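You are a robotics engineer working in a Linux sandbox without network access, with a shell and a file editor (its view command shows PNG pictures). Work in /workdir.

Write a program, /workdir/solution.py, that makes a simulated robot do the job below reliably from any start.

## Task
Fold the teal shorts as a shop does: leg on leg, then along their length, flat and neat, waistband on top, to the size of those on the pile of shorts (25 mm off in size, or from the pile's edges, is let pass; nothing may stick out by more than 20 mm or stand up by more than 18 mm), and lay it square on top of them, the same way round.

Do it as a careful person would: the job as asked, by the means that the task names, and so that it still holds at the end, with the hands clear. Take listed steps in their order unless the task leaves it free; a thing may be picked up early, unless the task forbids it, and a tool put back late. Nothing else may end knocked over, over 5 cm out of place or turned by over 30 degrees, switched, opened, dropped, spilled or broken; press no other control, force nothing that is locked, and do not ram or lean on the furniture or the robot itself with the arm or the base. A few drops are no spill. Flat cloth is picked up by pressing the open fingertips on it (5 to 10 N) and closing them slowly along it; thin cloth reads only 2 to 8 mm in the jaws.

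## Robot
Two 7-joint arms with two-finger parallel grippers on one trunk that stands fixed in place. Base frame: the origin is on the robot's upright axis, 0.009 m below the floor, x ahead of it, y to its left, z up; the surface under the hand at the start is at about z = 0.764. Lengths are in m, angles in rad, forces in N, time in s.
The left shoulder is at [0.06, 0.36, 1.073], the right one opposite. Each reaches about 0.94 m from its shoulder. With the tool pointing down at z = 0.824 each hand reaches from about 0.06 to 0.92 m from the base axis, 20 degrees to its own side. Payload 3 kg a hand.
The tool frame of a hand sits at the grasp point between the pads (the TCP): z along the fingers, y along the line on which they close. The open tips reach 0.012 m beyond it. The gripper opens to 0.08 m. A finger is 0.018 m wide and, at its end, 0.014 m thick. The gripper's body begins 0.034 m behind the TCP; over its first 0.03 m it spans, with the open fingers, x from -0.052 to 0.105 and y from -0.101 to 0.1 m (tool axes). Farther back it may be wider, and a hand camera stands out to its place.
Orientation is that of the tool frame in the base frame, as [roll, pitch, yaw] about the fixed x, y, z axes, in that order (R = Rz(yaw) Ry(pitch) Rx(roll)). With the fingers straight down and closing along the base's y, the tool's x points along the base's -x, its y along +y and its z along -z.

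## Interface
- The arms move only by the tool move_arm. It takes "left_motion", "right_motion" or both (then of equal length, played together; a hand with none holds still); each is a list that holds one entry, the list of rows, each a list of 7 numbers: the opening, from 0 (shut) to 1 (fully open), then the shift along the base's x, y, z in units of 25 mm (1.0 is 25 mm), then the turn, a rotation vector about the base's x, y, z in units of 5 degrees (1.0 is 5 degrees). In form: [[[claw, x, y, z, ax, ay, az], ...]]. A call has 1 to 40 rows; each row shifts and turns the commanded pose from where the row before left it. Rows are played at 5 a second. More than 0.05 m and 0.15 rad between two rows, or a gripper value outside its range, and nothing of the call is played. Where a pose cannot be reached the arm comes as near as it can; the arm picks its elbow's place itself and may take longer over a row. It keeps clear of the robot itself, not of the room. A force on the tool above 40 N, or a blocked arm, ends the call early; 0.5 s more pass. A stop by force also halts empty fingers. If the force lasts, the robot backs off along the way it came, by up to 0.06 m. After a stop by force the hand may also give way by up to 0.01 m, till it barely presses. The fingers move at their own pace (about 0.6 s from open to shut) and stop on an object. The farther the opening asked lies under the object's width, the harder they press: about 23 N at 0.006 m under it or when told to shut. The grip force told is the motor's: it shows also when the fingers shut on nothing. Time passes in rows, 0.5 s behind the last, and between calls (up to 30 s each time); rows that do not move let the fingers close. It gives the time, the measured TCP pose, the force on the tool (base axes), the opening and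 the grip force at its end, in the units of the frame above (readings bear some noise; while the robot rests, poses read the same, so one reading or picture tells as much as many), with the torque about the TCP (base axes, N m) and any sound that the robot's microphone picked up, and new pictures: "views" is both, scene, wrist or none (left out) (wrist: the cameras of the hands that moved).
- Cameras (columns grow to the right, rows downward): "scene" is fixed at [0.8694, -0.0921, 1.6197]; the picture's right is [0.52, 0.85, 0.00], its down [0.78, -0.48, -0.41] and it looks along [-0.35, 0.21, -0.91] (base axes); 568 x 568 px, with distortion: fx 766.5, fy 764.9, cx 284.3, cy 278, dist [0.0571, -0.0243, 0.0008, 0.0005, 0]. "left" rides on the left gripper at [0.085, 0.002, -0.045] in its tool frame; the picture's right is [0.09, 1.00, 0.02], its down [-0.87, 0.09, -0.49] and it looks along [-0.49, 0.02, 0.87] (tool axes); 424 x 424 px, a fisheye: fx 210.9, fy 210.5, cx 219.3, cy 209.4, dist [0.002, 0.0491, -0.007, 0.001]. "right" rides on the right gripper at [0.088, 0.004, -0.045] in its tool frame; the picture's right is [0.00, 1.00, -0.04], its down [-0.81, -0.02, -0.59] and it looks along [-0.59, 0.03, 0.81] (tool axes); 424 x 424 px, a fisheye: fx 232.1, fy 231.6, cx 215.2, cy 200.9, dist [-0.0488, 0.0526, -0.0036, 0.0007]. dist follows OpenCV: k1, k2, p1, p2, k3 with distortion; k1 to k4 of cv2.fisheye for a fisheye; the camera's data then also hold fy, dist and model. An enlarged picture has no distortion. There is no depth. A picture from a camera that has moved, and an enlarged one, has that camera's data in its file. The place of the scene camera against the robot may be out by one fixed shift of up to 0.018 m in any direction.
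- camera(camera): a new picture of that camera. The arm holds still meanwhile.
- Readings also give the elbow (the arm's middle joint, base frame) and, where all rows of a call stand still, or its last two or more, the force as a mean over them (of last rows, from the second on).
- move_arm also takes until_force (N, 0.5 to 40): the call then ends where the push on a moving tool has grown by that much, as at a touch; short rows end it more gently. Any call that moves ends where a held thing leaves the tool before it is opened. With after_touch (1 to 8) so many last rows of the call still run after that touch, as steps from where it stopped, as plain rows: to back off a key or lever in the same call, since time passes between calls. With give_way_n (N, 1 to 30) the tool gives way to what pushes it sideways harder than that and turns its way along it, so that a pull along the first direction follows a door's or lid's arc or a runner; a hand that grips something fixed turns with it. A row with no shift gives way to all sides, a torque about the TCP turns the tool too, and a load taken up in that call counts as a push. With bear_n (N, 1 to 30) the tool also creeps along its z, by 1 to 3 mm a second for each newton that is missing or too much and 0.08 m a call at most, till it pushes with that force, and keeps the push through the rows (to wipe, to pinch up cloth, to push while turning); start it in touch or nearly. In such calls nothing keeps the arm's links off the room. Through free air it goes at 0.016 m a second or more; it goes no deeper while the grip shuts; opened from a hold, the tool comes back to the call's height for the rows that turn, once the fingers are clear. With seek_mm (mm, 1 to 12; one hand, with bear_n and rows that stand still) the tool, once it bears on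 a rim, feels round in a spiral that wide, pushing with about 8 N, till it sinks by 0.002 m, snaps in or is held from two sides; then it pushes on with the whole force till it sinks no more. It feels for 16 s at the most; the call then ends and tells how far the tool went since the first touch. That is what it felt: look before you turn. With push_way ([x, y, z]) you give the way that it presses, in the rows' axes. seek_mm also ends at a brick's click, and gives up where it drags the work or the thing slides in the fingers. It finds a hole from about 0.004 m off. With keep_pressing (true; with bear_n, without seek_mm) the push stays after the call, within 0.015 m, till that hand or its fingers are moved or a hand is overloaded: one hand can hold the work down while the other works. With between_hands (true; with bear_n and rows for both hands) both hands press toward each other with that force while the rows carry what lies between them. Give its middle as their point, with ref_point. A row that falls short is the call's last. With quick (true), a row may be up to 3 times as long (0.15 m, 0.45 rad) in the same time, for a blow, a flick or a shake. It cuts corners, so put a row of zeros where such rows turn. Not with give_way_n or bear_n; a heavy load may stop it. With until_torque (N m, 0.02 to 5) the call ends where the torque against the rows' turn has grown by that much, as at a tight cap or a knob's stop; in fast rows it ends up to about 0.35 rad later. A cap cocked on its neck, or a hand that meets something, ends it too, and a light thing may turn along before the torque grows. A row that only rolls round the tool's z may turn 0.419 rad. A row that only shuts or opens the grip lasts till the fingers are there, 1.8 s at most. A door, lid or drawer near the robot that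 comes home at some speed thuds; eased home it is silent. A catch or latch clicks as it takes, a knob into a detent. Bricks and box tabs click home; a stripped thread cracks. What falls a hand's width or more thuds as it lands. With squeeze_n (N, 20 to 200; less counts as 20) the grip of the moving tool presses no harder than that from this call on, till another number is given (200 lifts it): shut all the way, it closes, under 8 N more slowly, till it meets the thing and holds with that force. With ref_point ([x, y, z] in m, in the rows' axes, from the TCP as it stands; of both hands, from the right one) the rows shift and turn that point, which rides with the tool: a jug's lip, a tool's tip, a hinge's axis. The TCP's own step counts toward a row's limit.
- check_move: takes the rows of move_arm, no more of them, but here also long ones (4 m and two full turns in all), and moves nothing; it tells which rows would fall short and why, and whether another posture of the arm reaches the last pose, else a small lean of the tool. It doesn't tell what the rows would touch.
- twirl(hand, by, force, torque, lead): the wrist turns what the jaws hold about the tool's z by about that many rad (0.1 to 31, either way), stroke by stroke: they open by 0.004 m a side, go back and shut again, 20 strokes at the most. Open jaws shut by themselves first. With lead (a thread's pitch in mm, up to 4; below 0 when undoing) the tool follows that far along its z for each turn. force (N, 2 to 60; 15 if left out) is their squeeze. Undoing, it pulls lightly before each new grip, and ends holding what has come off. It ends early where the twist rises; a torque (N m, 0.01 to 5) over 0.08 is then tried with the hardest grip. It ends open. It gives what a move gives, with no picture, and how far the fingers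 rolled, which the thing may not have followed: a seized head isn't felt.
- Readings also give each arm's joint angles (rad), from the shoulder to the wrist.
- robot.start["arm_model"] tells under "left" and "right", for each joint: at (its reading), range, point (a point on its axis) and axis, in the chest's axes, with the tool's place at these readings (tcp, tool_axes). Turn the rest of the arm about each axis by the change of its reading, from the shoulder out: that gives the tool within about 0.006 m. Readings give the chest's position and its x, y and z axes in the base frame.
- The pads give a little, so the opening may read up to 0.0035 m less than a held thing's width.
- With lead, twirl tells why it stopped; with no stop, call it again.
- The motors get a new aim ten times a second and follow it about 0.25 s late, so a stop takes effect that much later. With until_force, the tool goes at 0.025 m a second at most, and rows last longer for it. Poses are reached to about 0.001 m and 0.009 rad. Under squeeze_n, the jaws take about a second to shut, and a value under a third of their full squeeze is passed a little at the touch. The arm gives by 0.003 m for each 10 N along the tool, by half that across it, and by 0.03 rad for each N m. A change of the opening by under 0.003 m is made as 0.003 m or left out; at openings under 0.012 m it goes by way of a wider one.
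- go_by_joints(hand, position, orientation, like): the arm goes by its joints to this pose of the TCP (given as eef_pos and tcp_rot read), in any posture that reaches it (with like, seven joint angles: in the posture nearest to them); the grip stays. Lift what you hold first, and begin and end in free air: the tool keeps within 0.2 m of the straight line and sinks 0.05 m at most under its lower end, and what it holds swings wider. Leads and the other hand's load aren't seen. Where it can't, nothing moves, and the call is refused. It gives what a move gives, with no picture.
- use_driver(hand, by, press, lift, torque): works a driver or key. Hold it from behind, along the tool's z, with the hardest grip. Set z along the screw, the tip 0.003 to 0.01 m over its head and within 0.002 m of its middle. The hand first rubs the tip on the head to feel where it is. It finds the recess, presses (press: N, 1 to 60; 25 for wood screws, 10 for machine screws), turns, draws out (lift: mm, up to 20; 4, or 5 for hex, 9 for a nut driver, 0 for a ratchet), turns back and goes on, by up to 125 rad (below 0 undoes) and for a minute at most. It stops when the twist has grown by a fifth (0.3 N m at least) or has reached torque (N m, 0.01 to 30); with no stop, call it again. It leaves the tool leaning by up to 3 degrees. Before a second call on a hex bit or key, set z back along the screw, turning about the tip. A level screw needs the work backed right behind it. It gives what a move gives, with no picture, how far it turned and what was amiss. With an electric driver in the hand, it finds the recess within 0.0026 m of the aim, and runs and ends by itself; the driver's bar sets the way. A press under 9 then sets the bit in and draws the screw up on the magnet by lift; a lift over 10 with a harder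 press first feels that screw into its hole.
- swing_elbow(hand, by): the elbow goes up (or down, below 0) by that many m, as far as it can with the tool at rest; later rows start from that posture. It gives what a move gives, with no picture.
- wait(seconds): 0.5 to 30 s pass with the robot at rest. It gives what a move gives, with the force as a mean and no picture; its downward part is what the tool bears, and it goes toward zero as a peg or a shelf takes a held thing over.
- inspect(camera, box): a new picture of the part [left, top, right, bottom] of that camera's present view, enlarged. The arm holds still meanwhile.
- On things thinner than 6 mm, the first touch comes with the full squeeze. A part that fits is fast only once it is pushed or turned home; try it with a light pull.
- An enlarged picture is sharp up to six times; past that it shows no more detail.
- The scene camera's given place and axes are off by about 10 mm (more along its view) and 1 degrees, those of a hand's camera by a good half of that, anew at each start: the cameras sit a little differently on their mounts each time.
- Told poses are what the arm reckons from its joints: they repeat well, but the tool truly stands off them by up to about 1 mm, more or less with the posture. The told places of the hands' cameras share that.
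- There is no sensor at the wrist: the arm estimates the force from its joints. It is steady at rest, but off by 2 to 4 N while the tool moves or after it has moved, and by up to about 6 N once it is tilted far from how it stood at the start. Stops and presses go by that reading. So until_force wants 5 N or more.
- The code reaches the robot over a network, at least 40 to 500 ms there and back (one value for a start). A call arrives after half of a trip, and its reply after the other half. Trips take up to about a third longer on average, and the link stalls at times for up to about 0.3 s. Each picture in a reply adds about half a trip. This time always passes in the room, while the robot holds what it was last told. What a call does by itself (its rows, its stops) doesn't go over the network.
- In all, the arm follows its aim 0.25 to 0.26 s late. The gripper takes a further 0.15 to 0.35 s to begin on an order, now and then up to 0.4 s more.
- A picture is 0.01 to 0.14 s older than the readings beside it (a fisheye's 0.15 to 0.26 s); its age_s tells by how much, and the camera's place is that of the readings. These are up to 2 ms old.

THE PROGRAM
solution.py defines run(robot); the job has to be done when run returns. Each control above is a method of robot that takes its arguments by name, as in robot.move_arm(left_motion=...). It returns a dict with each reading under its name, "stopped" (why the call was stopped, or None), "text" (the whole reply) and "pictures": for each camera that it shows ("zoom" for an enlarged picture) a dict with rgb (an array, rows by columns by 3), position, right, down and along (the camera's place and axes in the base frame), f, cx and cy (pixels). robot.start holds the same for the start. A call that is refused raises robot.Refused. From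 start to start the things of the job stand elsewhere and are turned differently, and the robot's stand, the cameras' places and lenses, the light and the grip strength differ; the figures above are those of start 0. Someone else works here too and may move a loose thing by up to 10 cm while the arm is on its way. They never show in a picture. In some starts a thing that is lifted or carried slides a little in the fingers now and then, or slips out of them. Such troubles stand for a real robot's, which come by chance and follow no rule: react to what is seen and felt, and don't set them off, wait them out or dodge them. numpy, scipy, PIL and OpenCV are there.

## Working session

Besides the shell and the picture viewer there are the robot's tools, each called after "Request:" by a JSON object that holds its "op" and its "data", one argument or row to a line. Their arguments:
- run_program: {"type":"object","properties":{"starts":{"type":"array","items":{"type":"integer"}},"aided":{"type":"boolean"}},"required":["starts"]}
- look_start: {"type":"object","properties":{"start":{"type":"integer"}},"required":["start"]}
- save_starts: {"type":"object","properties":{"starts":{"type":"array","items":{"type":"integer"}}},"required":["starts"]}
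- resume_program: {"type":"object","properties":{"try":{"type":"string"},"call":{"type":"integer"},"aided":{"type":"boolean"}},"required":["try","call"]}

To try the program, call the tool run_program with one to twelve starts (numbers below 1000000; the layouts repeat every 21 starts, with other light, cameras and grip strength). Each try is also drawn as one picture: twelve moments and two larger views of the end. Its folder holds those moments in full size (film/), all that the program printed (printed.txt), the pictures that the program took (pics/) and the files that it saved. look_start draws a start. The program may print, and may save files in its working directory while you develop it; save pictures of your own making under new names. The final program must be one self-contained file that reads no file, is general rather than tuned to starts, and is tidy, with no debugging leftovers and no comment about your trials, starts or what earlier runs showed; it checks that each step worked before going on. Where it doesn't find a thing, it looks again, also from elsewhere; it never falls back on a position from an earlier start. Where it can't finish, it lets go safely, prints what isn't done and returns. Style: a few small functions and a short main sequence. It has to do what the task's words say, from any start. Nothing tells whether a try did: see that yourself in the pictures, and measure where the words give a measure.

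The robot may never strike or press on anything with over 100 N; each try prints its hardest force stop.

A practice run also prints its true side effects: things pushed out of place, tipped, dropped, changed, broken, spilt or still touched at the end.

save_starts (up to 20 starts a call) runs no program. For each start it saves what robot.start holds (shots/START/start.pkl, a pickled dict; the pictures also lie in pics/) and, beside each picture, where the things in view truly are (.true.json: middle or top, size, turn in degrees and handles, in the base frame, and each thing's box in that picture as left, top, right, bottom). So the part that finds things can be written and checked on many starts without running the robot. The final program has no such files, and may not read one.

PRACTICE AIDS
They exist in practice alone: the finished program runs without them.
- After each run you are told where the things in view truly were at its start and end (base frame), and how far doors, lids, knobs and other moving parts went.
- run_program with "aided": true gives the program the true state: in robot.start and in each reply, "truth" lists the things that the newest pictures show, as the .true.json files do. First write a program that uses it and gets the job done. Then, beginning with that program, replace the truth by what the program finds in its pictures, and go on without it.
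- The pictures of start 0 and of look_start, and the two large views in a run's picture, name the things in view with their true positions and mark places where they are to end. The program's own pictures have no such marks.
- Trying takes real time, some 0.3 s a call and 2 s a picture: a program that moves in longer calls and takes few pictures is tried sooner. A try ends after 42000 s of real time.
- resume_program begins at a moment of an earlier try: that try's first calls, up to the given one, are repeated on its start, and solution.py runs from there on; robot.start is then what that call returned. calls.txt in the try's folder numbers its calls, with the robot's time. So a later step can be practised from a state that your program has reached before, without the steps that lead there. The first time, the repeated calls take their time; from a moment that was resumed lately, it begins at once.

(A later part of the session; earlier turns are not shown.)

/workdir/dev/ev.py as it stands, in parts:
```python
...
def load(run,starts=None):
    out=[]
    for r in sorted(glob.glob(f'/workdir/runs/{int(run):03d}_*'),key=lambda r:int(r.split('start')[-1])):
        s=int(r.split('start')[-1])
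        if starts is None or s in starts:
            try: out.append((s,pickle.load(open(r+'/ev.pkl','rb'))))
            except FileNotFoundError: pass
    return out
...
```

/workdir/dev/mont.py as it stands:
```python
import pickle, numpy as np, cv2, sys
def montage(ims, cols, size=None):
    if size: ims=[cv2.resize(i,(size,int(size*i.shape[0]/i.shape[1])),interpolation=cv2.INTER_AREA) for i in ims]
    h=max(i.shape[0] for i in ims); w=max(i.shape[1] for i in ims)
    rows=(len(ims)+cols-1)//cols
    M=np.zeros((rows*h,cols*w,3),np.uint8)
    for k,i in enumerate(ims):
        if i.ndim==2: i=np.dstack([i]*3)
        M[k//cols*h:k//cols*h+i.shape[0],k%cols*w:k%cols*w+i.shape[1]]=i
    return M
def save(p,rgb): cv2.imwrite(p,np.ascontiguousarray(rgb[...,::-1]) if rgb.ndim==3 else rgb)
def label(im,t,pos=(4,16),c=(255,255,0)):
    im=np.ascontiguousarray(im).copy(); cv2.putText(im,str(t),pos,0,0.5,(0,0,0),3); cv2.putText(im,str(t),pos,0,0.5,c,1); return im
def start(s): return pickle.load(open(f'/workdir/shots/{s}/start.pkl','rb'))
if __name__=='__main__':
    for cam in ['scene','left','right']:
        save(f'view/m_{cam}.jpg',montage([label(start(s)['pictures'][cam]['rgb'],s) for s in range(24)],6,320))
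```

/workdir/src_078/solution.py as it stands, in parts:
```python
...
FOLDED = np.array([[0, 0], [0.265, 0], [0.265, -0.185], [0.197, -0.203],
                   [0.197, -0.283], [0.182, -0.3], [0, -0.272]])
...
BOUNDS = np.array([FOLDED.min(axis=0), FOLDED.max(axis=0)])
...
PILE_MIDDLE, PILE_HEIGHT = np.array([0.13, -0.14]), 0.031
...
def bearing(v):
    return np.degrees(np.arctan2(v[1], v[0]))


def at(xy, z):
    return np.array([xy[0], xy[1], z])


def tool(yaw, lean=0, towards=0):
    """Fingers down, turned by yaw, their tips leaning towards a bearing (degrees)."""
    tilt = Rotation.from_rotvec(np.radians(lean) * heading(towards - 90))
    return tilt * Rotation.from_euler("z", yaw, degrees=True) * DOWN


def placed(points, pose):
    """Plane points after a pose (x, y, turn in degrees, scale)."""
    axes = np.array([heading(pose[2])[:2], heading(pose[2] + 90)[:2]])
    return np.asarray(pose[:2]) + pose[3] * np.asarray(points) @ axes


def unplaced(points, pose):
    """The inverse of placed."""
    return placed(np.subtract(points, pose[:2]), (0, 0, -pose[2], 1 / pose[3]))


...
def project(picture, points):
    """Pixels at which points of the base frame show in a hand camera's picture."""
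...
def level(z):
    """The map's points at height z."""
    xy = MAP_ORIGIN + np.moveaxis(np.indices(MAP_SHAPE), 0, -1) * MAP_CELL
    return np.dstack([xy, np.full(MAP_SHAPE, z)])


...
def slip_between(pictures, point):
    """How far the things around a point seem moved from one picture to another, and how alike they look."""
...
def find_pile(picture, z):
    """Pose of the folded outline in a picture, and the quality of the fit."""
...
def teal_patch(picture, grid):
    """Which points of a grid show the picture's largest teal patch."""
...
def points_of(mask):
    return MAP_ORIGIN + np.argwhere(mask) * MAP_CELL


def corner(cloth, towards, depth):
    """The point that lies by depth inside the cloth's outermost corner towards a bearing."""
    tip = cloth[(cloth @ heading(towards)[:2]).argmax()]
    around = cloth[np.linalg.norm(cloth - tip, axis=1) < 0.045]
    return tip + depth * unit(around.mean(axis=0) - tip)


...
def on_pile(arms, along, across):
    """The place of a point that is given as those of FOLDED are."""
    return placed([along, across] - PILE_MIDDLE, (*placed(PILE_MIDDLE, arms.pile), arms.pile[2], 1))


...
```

View /workdir/view/b.jpg

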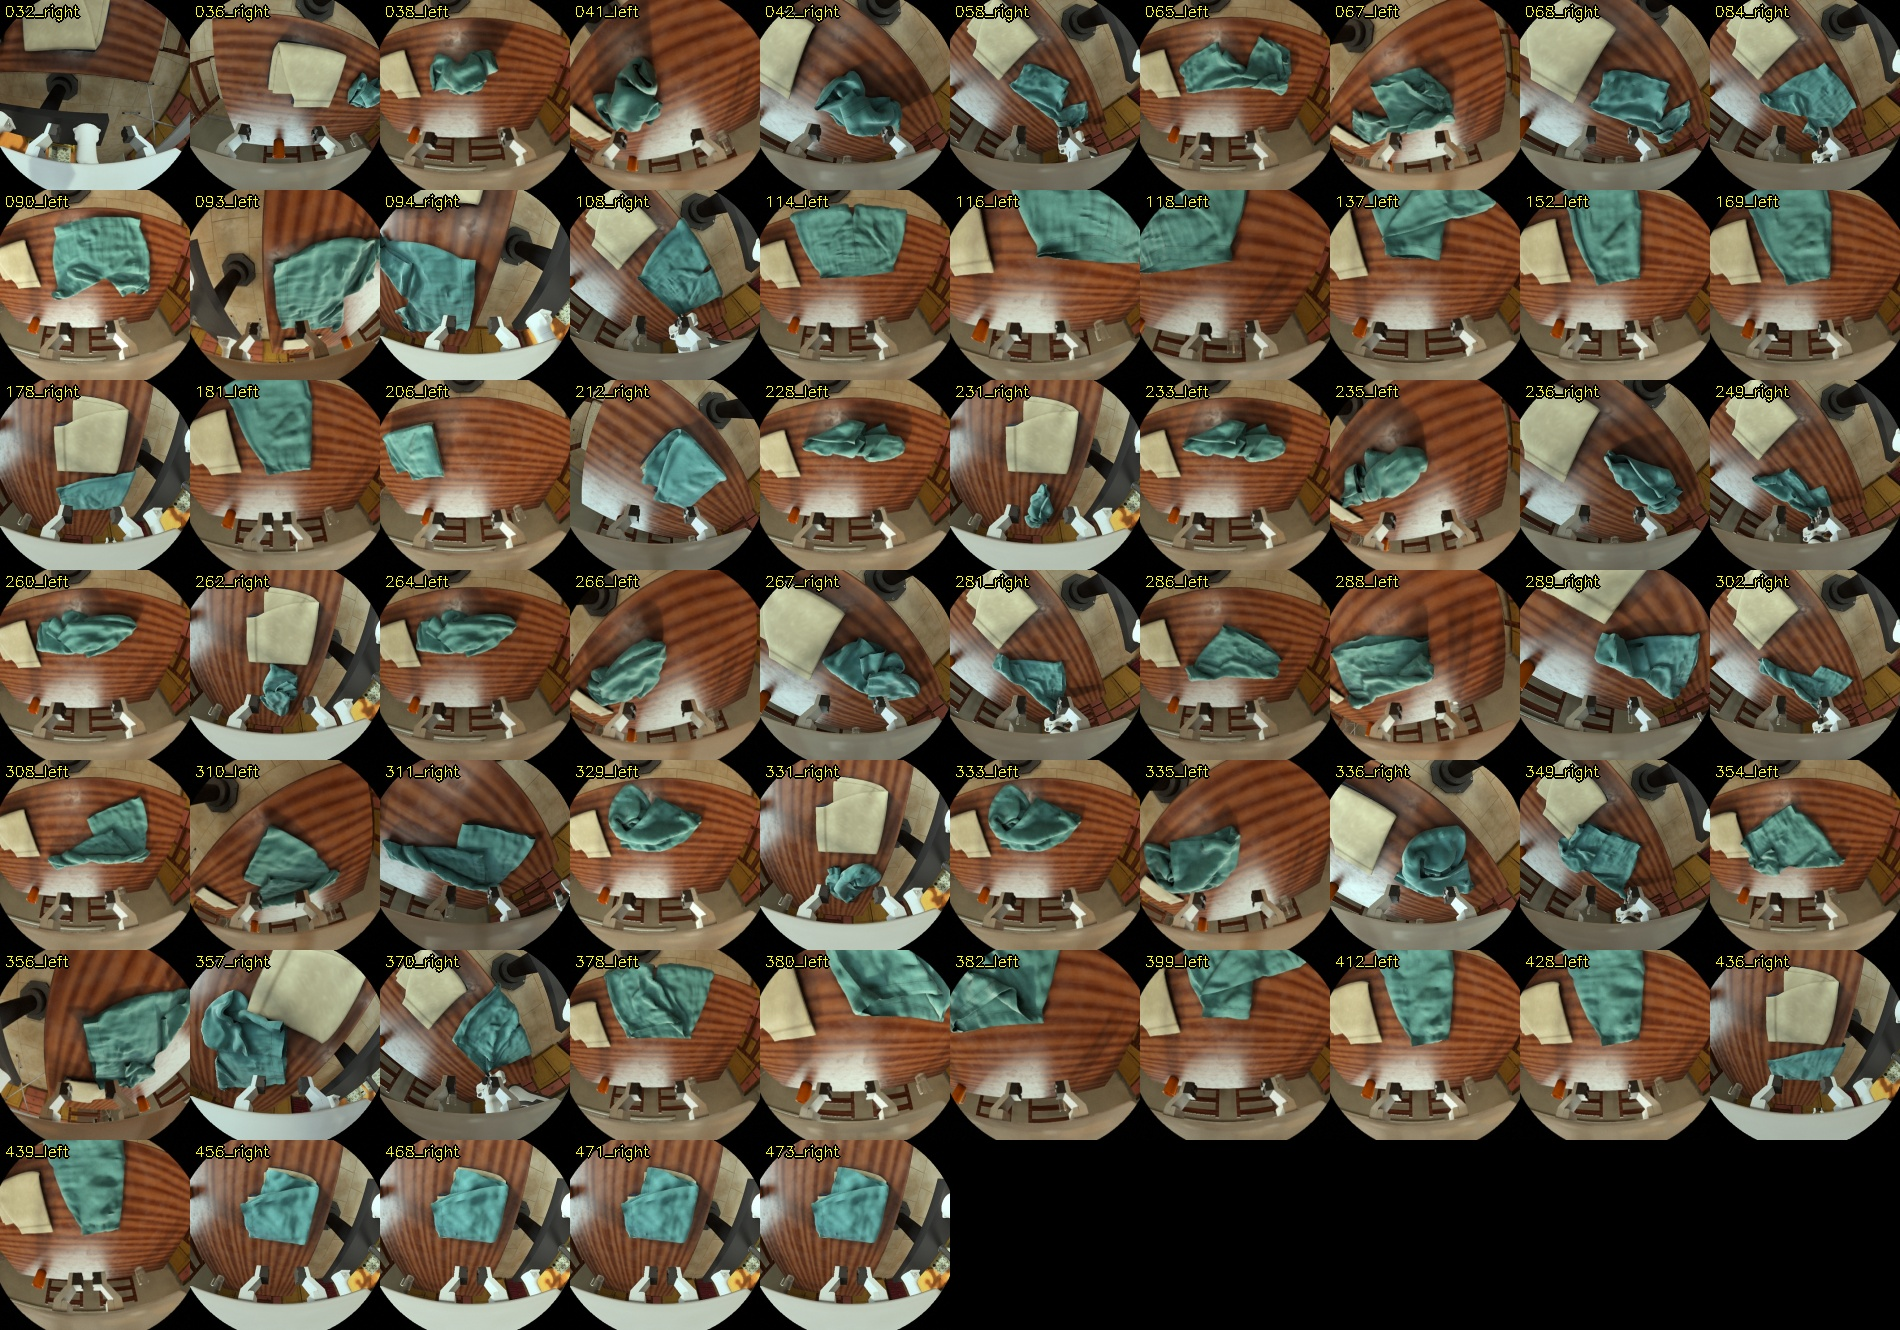

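View /workdir/view/a.jpg

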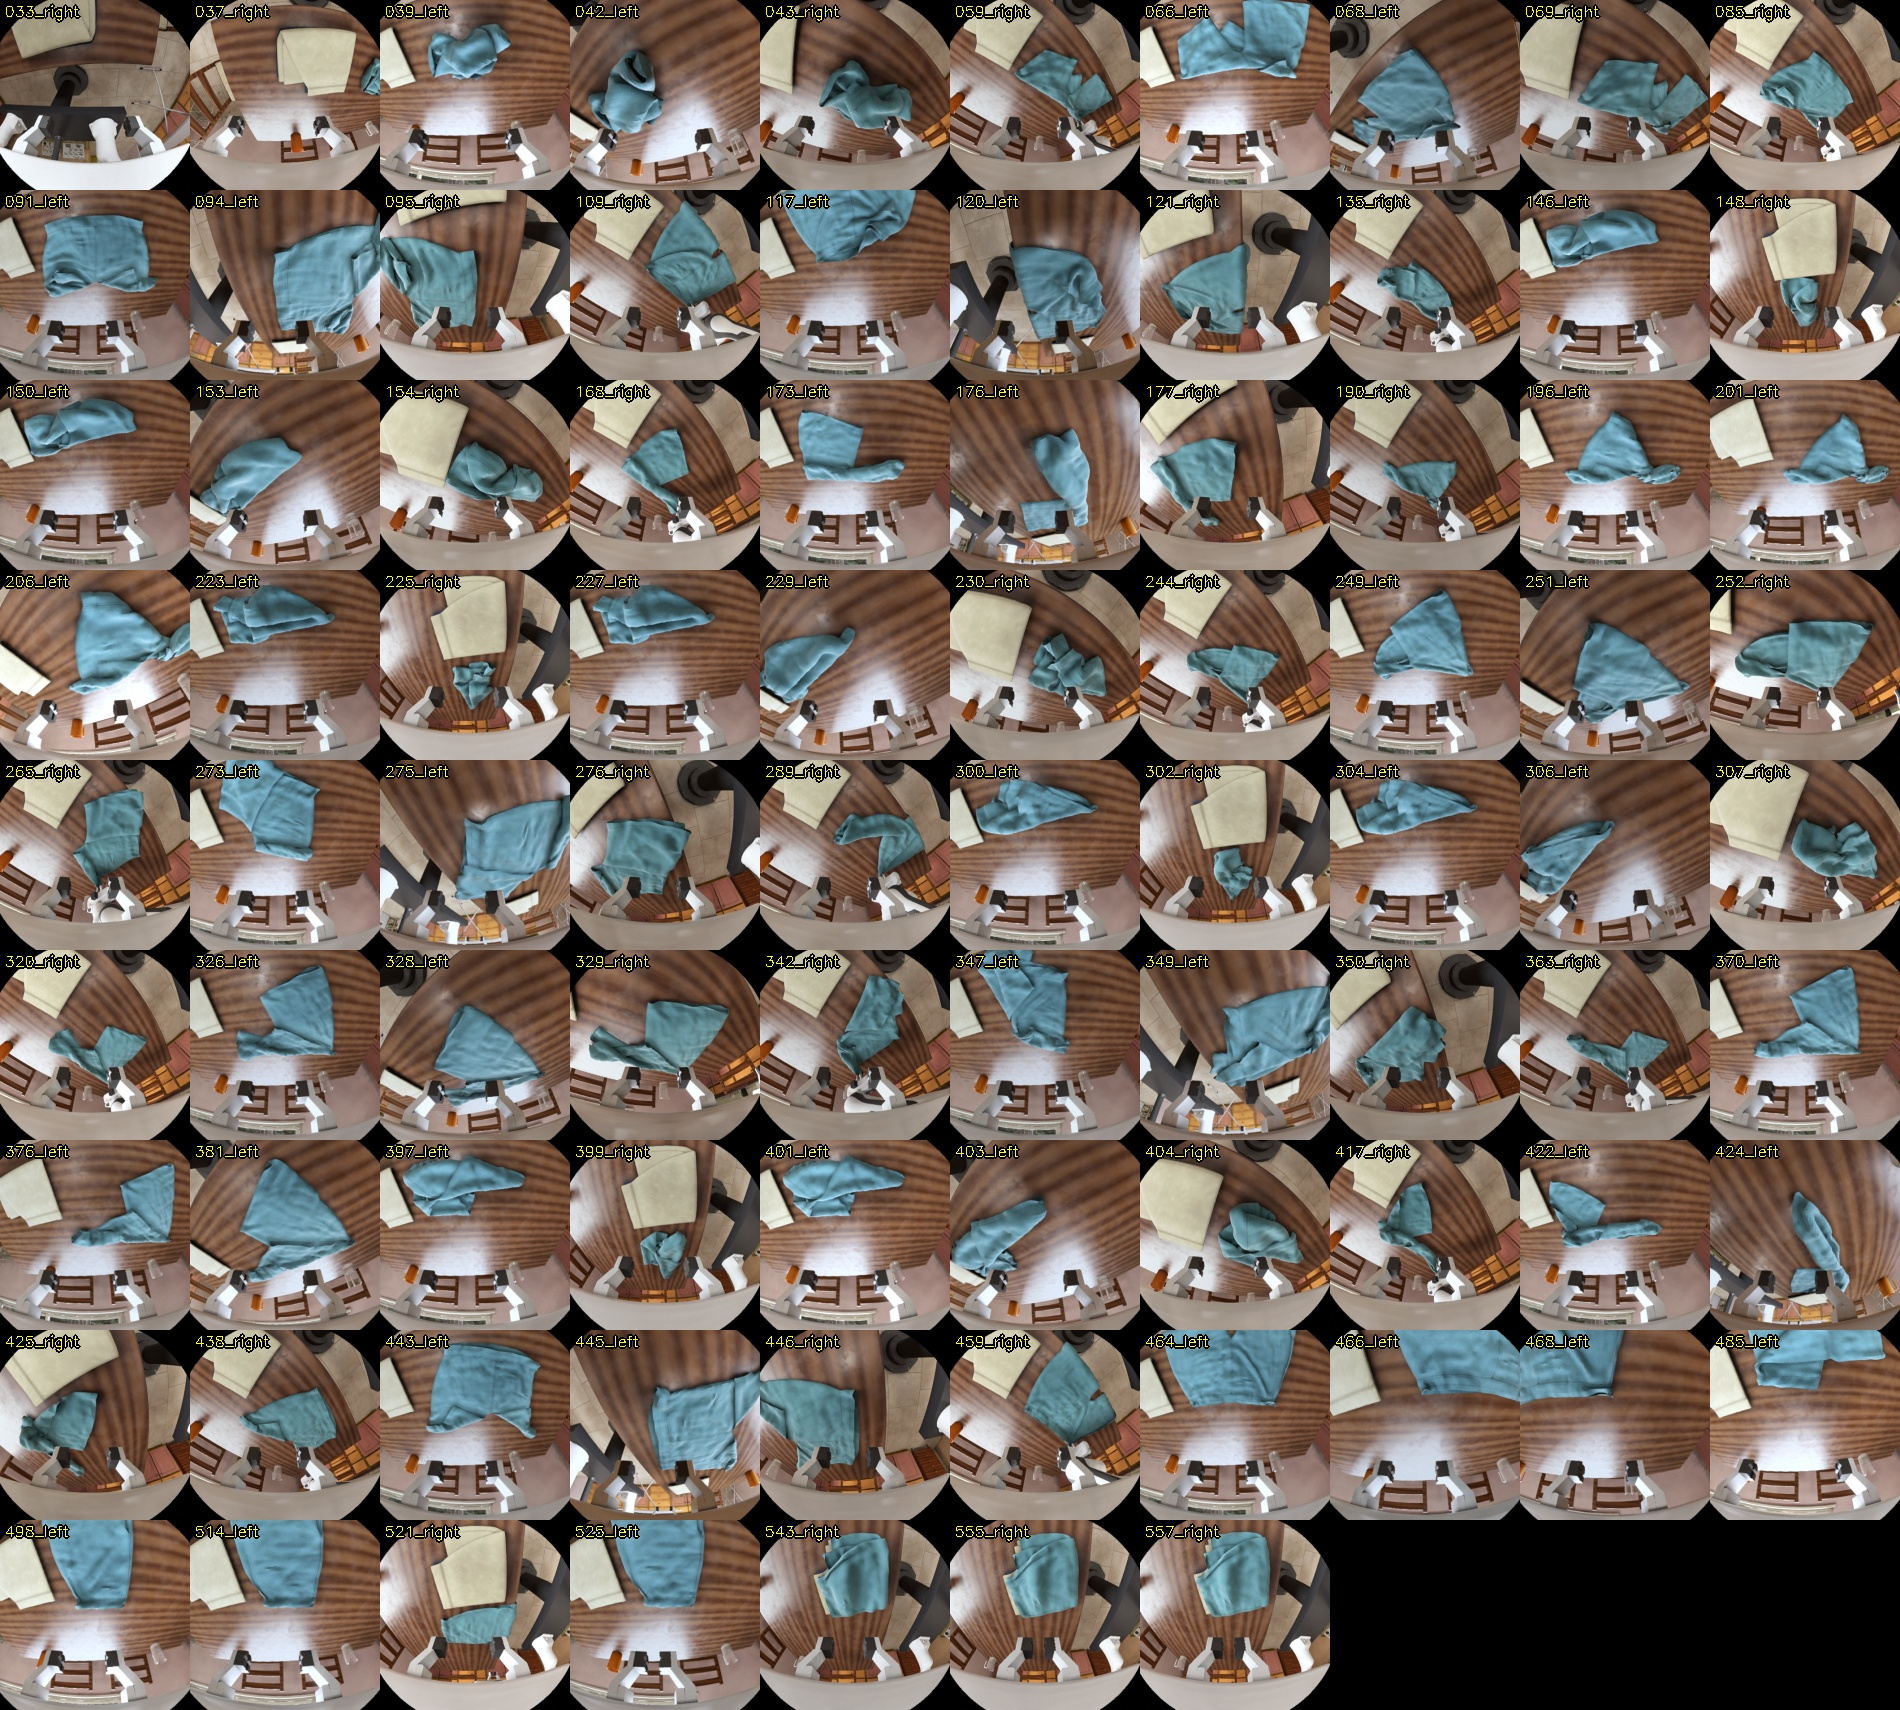

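```bash
cd /workdir && cat dev/fin.py | head -50; for d in runs/07[2-4]_*; do echo "${d#runs/} $(grep '^pile' $d/log.txt | tail -1 | cut -c5-36) $(grep '^R ' $d/log.txt | tr '\n' ' ')"; done | grep "R " | sort -k2; grep -h "unwind" runs/07[0-4]_*/log.txt | awk '{print $3}' | sort | uniq -c; grep -h REFUSED runs/0[5-7]*/log.txt | sort | uniq -c; sed -n 160,175p runs/078_start118/calls.txt
```

```text
"truth of the lay: landing, before and after the pat"
import sys; sys.path[:0]=['/workdir/dev','/workdir']
from ev import *
import solution as S
for s,D in load(sys.argv[1]):
    P=D['pile']; A=np.array([S.heading(P[2]),S.heading(P[2]+90),[0,0,1]]); O=np.array([P[0],P[1],D['table']+0.031]); out=[]; prev=''
    for k,e in enumerate(D['ev']):
        if e[0]=='read': rd=e[3]
        if e[0]!='pic' or 'teal' not in e[5]: continue
        T=e[5]['teal']; c=1e3*(np.array(T['own_corners'])-O)@A.T; R=1e3*A@(np.array(rd['right_eef_pos'])-O)
        if 'lay_on' in e[2] and R[2]<200: out.append('j%.1f,%.1f'%(1e3*rd['left_width'],1e3*rd['right_width']))
        elif 'draw_out' in e[2]:
            q=(1e3*(np.array(T['corners'])-O)@A.T)[:,:2]; n=q[q[:,0]<60]; n=n[np.argsort(-n[:,1])]
            out.append('| H%.0f,%.0f h%.0f,%.0f'%tuple(c[:2,:2].ravel())+(' W%.0f,%.0f w%.0f,%.0f'%tuple(c[2:,:2].ravel())+' near%s'%n.round().astype(int).ravel().tolist() if 'draw_out' not in prev else '')+' top%.0f'%(1e3*(T['top_z']-O[2])))
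        prev=e[2]
    print(s,*out)
074_start96  [0.506, -0.019, 8.825, 0.935] 0 R [-5, 8, 8, 8] R [-2, 7, 6, 4] R [-3, 5, 6, 3] 
074_start92  [0.537, -0.052, -4.396, 0.978]  R [-4, 2, 7, 9] R [-2, 0, 4, 4] R [-2, 0, 4, 5] 
074_start85  [0.554, -0.197, 14.742, 0.984]  R [-3, 4, 2, 1] R [-1, 5, 2, 3] R [-1, 3, 2, 1] 
074_start102  [0.56, -0.088, -3.233, 0.981] 0 R [-12, 17, 5, 8] R [-9, 15, 4, 1] R [-9, 12, 5, 1] R [-9, 12, 4, 1] 
074_start98  [0.573, 0.008, 2.317, 0.981] 0. R [-8, 5, 7, 0] R [-7, 2, 6, -5] R [-7, 2, 6, -5] 
074_start86  [0.577, -0.095, 8.003, 0.96] 0. R [-5, -8, 6, 2] R [-6, -9, 3, -2] R [-7, -9, 4, -2] 
074_start93  [0.589, -0.116, 5.019, 0.969] 0 R [-1, 12, 7, 6] R [-2, 13, 6, 3] R [-3, 12, 6, 2] R [-3, 11, 6, 0] 
074_start101  [0.597, -0.008, 6.085, 0.993] 0 R [-11, 4, -8, 12] R [-13, 2, -10, 13] R [-13, -1, -8, 12] 
074_start83  [0.604, -0.08, 8.132, 0.951] 0. R [-4, 14, 9, 4] R [-2, 10, 7, -2] R [-2, 10, 9, -1] 
     12 draw_over_edge/let_go/unwind
     12 fold_onto_pile/lay_on_pile/unwind
      2 smooth_legs/let_go/unwind
      6 step_aside/let_go/unwind
160 343.5 s move_arm
161 345.2 s move_arm
162 349.0 s move_arm
163 352.0 s move_arm
164 355.8 s move_arm
165 357.2 s move_arm
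166 358.5 s move_arm
167 359.7 s move_arm
168 363.9 s go_by_joints
169 366.2 s move_arm
170 369.3 s move_arm
171 369.5 s camera
172 370.4 s move_arm
173 371.7 s move_arm
174 375.5 s move_arm
175 377.5 s move_arm
```

```bash
cd /workdir && python - <<'E'
import sys; sys.path[:0]=['/workdir/dev','/workdir']
from mont import *
fs=[('118',n) for n in ('356_left','357_right','370_right','378_left','380_left','382_left','399_left','439_left')]+[('117',n) for n in ('525_left','543_right','555_right','109_right')]
save('view/a.jpg',montage([label(cv2.imread(f'runs/078_start{s}/pics/{n}.png')[...,::-1],s+' '+n) for s,n in fs],4))
E
```

```text
(no output)
```

View /workdir/view/a.jpg

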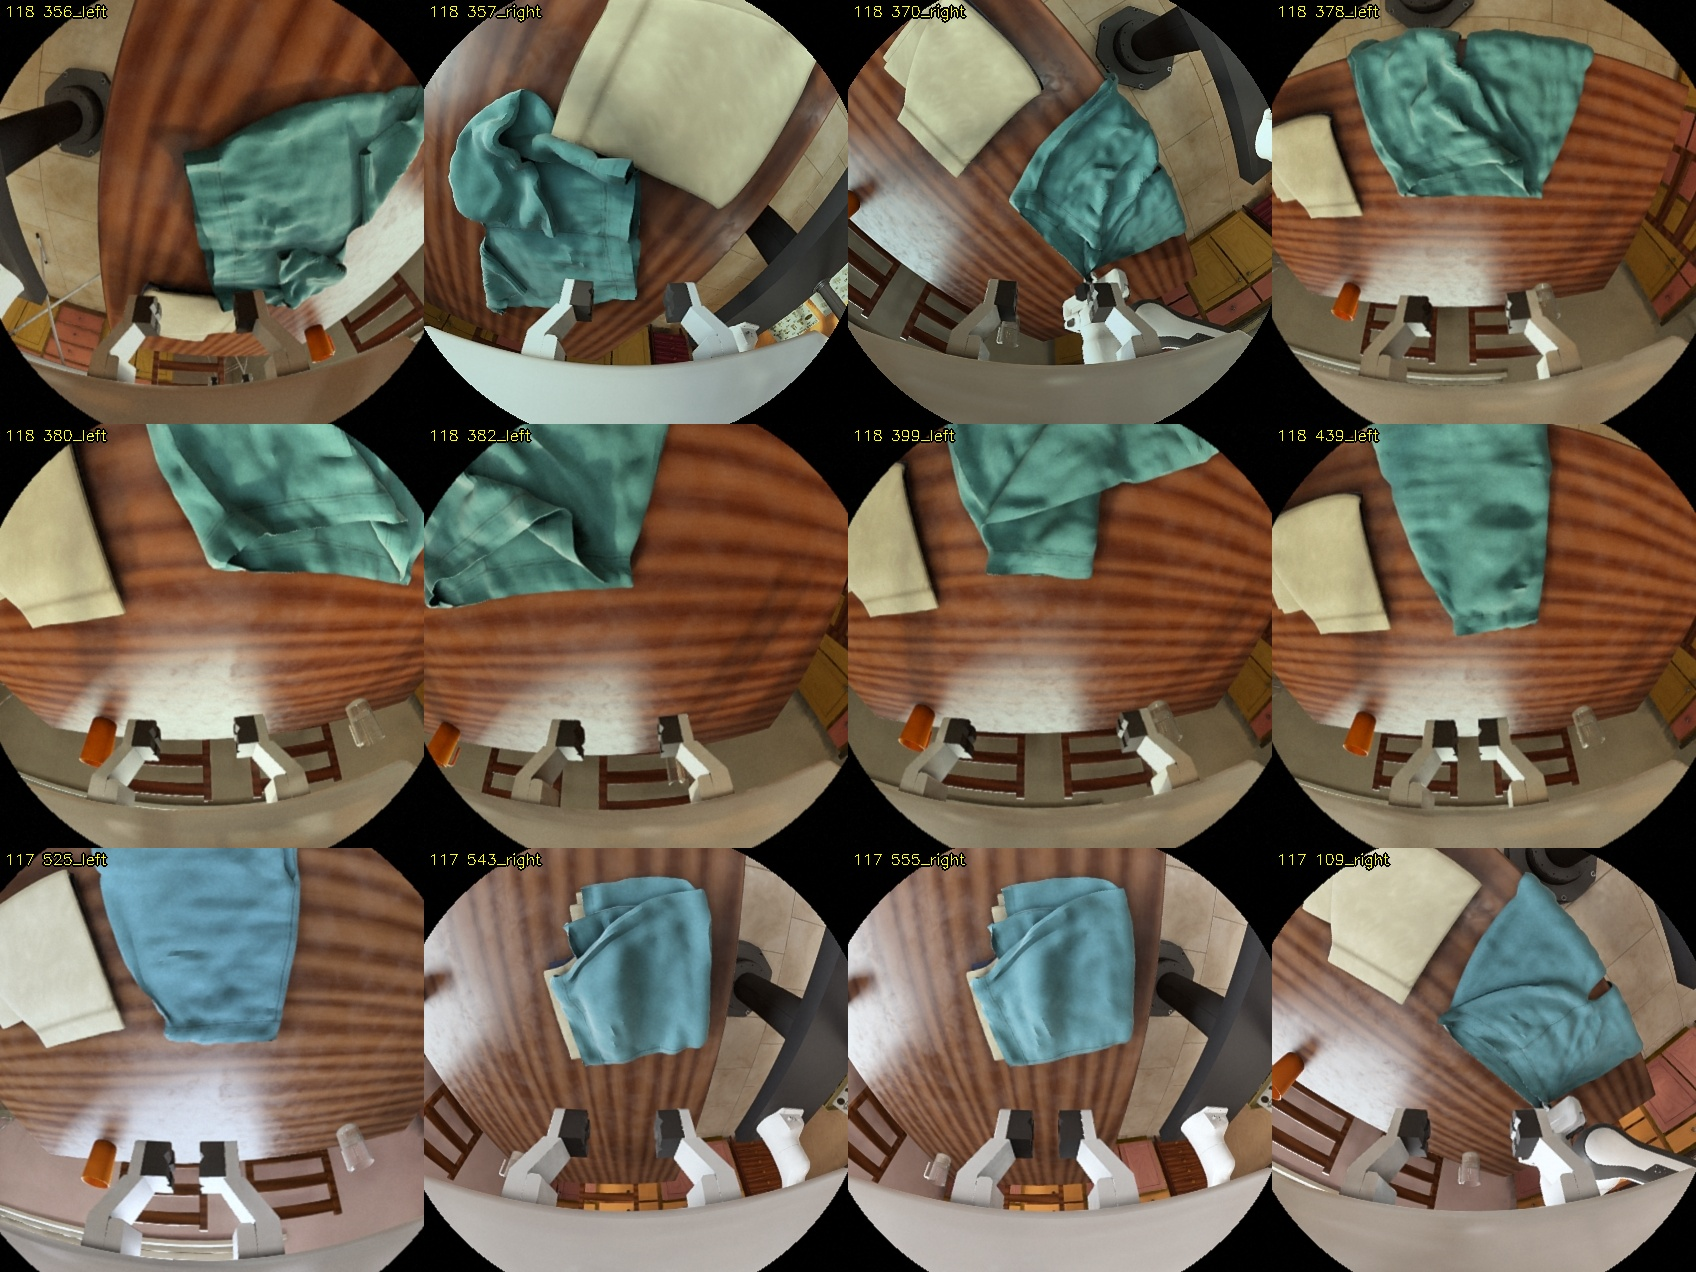

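```bash
cd /workdir && cat > dev/wb.py <<'E'
import sys,json,pickle,glob; sys.path[:0]=['/workdir/dev','/workdir']
from solution import *
from mont import *
def pic(f):
    p={k:(np.array(v) if isinstance(v,list) else v) for k,v in json.load(open(f+'.json')).items()}; p['rgb']=cv2.imread(f+'.png')[...,::-1]; return p
def meas(P,table,edge=0.45):
    m=teal_patch(P[0],level(table+0.01)); c=points_of(m); l,r=corner(c,35,0),corner(c,-35,0); turn=bearing(l-r)-90
    S=[];K=[]
    for p,side in zip(P[1:],(-1,1)):
        c=points_of(teal_patch(p,level(table+0.015))); k=corner(c,turn+35*side,0); K.append(k)
        ring=c[abs(np.linalg.norm(c-k,axis=1)-0.07)<0.002]; S.append(corner(ring,turn+110*side,0))
    return math.dist(l,r),math.dist(*K),math.dist(*S)
out=[]
for d in sorted(glob.glob('/workdir/runs/07[0-4]_*')):
    try: D=pickle.load(open(d+'/ev.pkl','rb'))
    except Exception: continue
    E=D['ev']; P=[e for e in E if e[0]=='pic']
    for i in range(len(P)-2):
        if 'side_seam' in P[i+1][2] and 'side_seam' in P[i+2][2] and 'find_shorts' in P[i][2]:
            st=[e for e in E if e[0]=='read' and e[1]<P[i][1] and e[2].endswith('stretch')]
            if not st: continue
            st=st[-1][3]; span=math.dist(st['left_eef_pos'],st['right_eef_pos'])
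            out.append((d.split('/')[-1],*meas([p[4] for p in P[i:i+3]],D['table']),span,P[i+1][4]['rgb'],P[i+2][4]['rgb']))
for d in sorted(glob.glob('/workdir/runs/07[58]_*')):
    F=[f[:-5] for f in sorted(glob.glob(d+'/pics/*.json'))][3:]
    Z_=[json.load(open(f+'.json'))['position'][2] for f in F]
    for i in range(9,len(F)-3):
        if all('left' in f for f in F[i:i+4]) and abs(Z_[i]-Z_[i+1]-0.16)<0.02 and abs(Z_[i]-Z_[i+2]-0.16)<0.02:
            P=[pic(f) for f in F[i:i+3]]
            out.append((d.split('/')[-1]+'#'+F[i][-8:-5],*meas(P,Z_[i]-0.405),0,P[1]['rgb'],P[2]['rgb']))
out.sort(key=lambda o:o[3])
for o in out[:24]: print(o[0],*['%.0f'%(1e3*v) for v in o[1:5]])
print(len(out),(1e3*np.percentile([o[1:4] for o in out],[0,10,25,50,75,100],axis=0)).round().T)
save('view/a.jpg',montage([label(np.hstack([o[5][:190,130:400],o[6][:190,:270]]),o[0]+' %.0f %.0f'%(1e3*o[2],1e3*o[3])) for o in out[:24]],3))
E
python dev/wb.py
```

```text
078_start118#378 310 307 355 0
072_start61 363 360 378 310
074_start58 360 348 378 337
072_start53 364 348 378 326
075_start109#142 351 342 378 0
074_start102 357 357 381 314
078_start123#118 360 348 384 0
078_start126#114 357 360 384 0
074_start93 348 351 387 347
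075_start112#302 354 354 387 0
073_start47 354 351 388 335
073_start63 369 360 390 336
075_start115#115 372 357 390 0
072_start52 381 363 393 337
078_start117#464 363 357 393 0
073_start56 363 360 396 344
075_start110#139 363 360 396 0
078_start133#113 375 366 396 0
075_start112#682 354 360 396 0
072_start47 357 363 396 340
075_start112#118 360 366 396 0
078_start122#114 366 357 396 0
078_start126#275 369 366 396 0
078_start124#114 360 357 396 0
63 [[310. 354. 357. 363. 366. 381.]
 [307. 352. 357. 364. 366. 369.]
 [355. 384. 396. 399. 402. 408.]]
```

View /workdir/view/a.jpg

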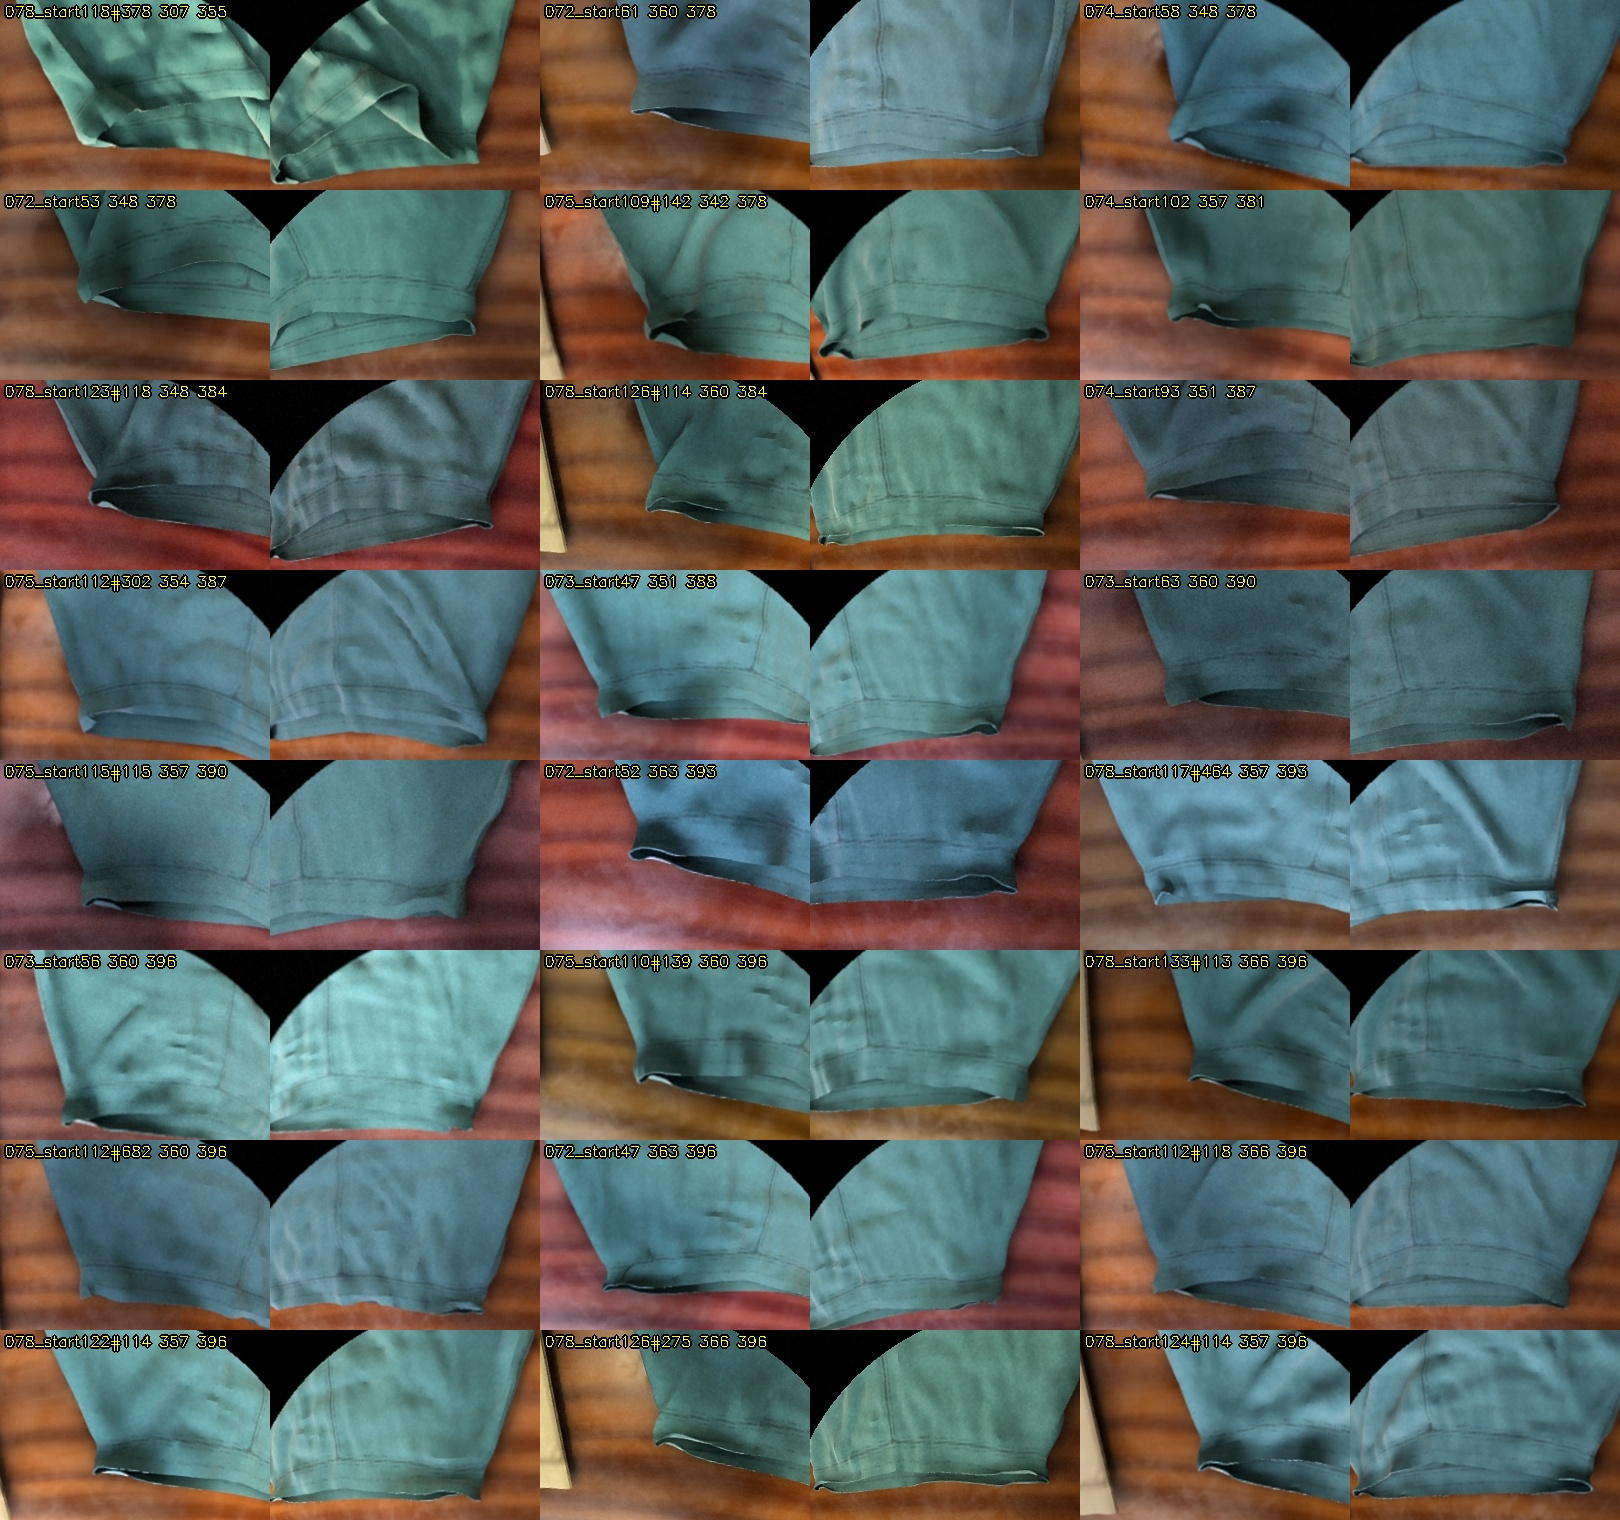

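```bash
cd /workdir && python dev/fin.py 74 | cut -c1-200; cat > dev/state.py <<'E'
import sys,json,pickle,glob; sys.path[:0]=['/workdir/dev','/workdir']
from solution import *
from mont import *
def pic(f):
    p={k:(np.array(v) if isinstance(v,list) else v) for k,v in json.load(open(f+'.json')).items()}; p['rgb']=cv2.imread(f+'.png')[...,::-1]; p['n']=f[-9:]; return p
def state(d,table=None):
    F=[f[:-5] for f in sorted(glob.glob(d+'/pics/*right.json'))][1:]
    P=[pic(f) for f in F]
    i=[k for k,p in enumerate(P) if abs(p['right'][1])>0.9][0]
    table=table or P[i-1]['position'][2]-0.3-0.048
    class A: pile=find_pile(P[i-1],table+PILE_HEIGHT)[0]
    slip,l=slip_between(P[i:i+2],at(on_pile(A,0.015,-0.255),table+PILE_HEIGHT)); err=tool(0).inv().apply(slip/2)
    Q=[dict(p,position=p['position']-tool(90).apply(err)) for p in P]
    j=[k for k,p in enumerate(P) if abs(p['position'][2]-P[i-1]['position'][2])<0.004 and abs(p['right'][0])>0.9][-1]
    return table,err,find_pile(Q[j],table+PILE_HEIGHT)[0],Q[j],Q[j+1:]
if __name__=='__main__':
    ims=[]
    for d in sorted(glob.glob(f'/workdir/runs/{sys.argv[1]}_start*')):
        table,err,pile,p0,ends=state(d)
        R=[]
        for p in (ends[0],ends[-1]):
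            q=unplaced(points_of(teal_patch(p,level(table+PILE_HEIGHT+0.012))),pile)
            R.append((1e3*(np.percentile(q,[0.2,99.8],axis=0)-BOUNDS)).round().astype(int).ravel().tolist())
        print(d[-3:],pile.round(3),R,[int(1e3*(q[abs(q[:,1]-y)<0.01,0].max()-0.265)) for y in(-0.03,-0.09,-0.15)])
        a,b=np.meshgrid(np.arange(0.31,-0.045,-0.0008),np.arange(0.035,-0.335,-0.0008),indexing='ij')
        g=np.dstack([placed(np.dstack([a,b]),pile),np.full(a.shape,table+PILE_HEIGHT+0.012)])
        im=cv2.remap(np.ascontiguousarray(ends[-1]['rgb']),project(ends[-1],g),None,cv2.INTER_CUBIC)
        cv2.polylines(im,[((np.array([0.035,0.31])-FOLDED[:,::-1])/0.0008).astype(np.int32)],True,(255,255,0),1)
        ims.append(label(im,d[-3:]))
    save('/workdir/view/a.jpg',montage(ims,4))
E
python dev/state.py 075; python dev/state.py 078; tail -32 runs/078_start117/calls.txt | tr '\n' ';'
```

```text
58
83 j6.5,7.0 | H179,-278 h209,-266 W282,-170 w272,-188 near[23, 19, -3, -260] top24
85 j7.0,6.3 | H185,-280 h219,-264 W276,-163 w259,-174 near[11, -10, 6, -273] top25
86 j6.7,7.6 | H167,-271 h168,-300 W272,-184 w255,-174 near[5, -1, -11, -252] top21
88
92 j10.2,7.7 | H176,-290 h208,-278 W273,-169 w267,-183 near[28, 17, -1, -265] top21
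93 j7.3,5.9 | H200,-283 h208,-276 W275,-163 w249,-173 near[9, 2, -3, -265] top22 | H199,-284 h205,-280 top21
94
96 j10.4,8.4 | H178,-276 h182,-288 W268,-155 w253,-193 near[15, 16, -9, -268] top24
98 j9.7,8.0 | H177,-286 h195,-294 W275,-184 w249,-188 near[7, 6, -7, -265] top24
101 j6.6,7.3 | H158,-264 h227,-276 W259,-152 w256,-176 near[-4, -20, 2, -286] top29
102 j8.4,8.4 | H163,-268 h188,-279 W278,-175 w257,-178 near[17, 15, -6, -249] top26 | H161,-272 h186,-282 top25
105 [ 0.608 -0.12   4.937  0.965] [[-3, -1, -6, 5], [-3, -2, -9, 1]] [-19, -12, -5]
106 [ 0.554 -0.187 13.82   1.003] [[-8, 19, -3, 12], [-9, 14, -7, 7]] [-7, -5, -6]
107 [ 0.575 -0.089  7.188  0.994] [[-7, 13, 8, 11], [-5, 10, 8, 2]] [7, 6, 8]
108 [ 0.527 -0.095  6.187  1.023] [[-2, 15, 6, 17], [-2, 11, 5, 10]] [6, 1, 6]
109 [ 0.578 -0.008  7.113  1.004] [[-10, 11, 1, 5], [-9, 9, -4, -5]] [-4, -7, 0]
110 [ 0.542 -0.085 -2.976  0.991] [[-9, 14, 0, 12], [-7, 11, 0, 3]] [-2, -1, -1]
111 [ 0.549 -0.142  8.749  0.991] [[-10, 14, 2, 4], [-11, 11, 1, 1]] [-4, 0, 5]
112 [ 0.593 -0.068  1.225  1.009] [[-6, 13, 2, -3], [-5, 10, 2, -4]] [0, 1, 3]
113 [ 0.549 -0.039 -7.816  1.   ] [[-10, 0, 2, 9], [-6, -2, 0, 0]] [-5, -2, 4]
114 [ 0.585 -0.111  5.094  0.988] [[-6, 12, 2, 8], [-4, 10, 1, 1]] [1, -4, 1]
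115 [ 0.588 -0.058 10.54   0.98 ] [[-12, 2, -4, 1], [-11, 2, -5, -1]] [-16, -8, -1]
116 [ 0.57  -0.051  8.199  0.998] [[-7, 16, 8, 13], [-6, 12, 5, 4]] [5, 5, 4]
117 [ 0.499 -0.016  8.987  0.989] [[-11, -1, -18, 8], [-13, -1, -15, 7]] [-25, -19, -10]
118 [ 0.553 -0.103  0.207  0.964] [[-5, 14, 13, 7], [-5, 8, 10, 1]] [-2, 7, 13]
119 [0.572 0.012 2.613 1.005] [[-7, -1, -4, 9], [-5, -3, -8, 4]] [-13, -10, -4]
120 [ 0.615 -0.112  8.73   0.998] [[-11, -1, 5, 4], [-9, -3, 3, 1]] [2, 0, 5]
121 [ 0.571 -0.135  9.408  1.031] [[-8, 18, 8, 12], [-6, 12, 7, -4]] [2, 5, 8]
122 [ 0.598 -0.011  6.489  0.97 ] [[-6, -6, 8, 3], [-6, -12, 5, -6]] [-9, -3, 5]
123 [ 0.558 -0.071 -4.12   1.051] [[-7, 9, 7, 19], [-2, 7, 6, 17]] [-7, 2, 11]
124 [ 0.595 -0.122  9.845  0.96 ] [[-6, 8, -2, 0], [-6, 7, -2, -6]] [-6, -4, -1]
125 [ 0.606 -0.073  7.946  0.979] [[-8, 8, 12, 3], [-6, 7, 10, 0]] [8, 11, 13]
126 [ 0.602 -0.113  4.513  0.989] [[-11, 20, 1, 2], [-9, 13, -4, -2]] [-10, -5, -1]
127 [ 0.557 -0.194 13.632  0.973] [[-12, 2, -9, -2], [-9, 0, -10, -10]] [-16, -12, -8]
133 [ 0.598 -0.075  1.402  0.973] [[-6, 9, -1, -2], [-5, 8, -2, -2]] [-10, -5, 1]
471 1006.6 s camera;472 1009.7 s move_arm;473 1012.3 s move_arm;474 1013.9 s move_arm;475 1017.0 s move_arm;476 1017.8 s move_arm;477 1019.7 s move_arm;478 1021.9 s move_arm;479 1024.8 s move_arm;480 1026.4 s wait;481 1028.8 s move_arm;482 1031.0 s move_arm;483 1032.2 s move_arm;484 1035.1 s move_arm;485 1038.2 s move_arm;486 1041.4 s move_arm;487 1044.8 s go_by_joints;488 1047.8 s move_arm;489 1047.9 s camera;490 1051.4 s move_arm;491 1060.0 s move_arm;492 1068.6 s move_arm;493 1077.2 s move_arm;494 1085.8 s move_arm;495 1094.4 s move_arm;496 1103.0 s move_arm;497 1106.0 s move_arm;498 1109.2 s move_arm;499 1110.6 s move_arm;500 1110.7 s camera;501 1111.6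 s move_arm;502 1111.7 s camera;
```

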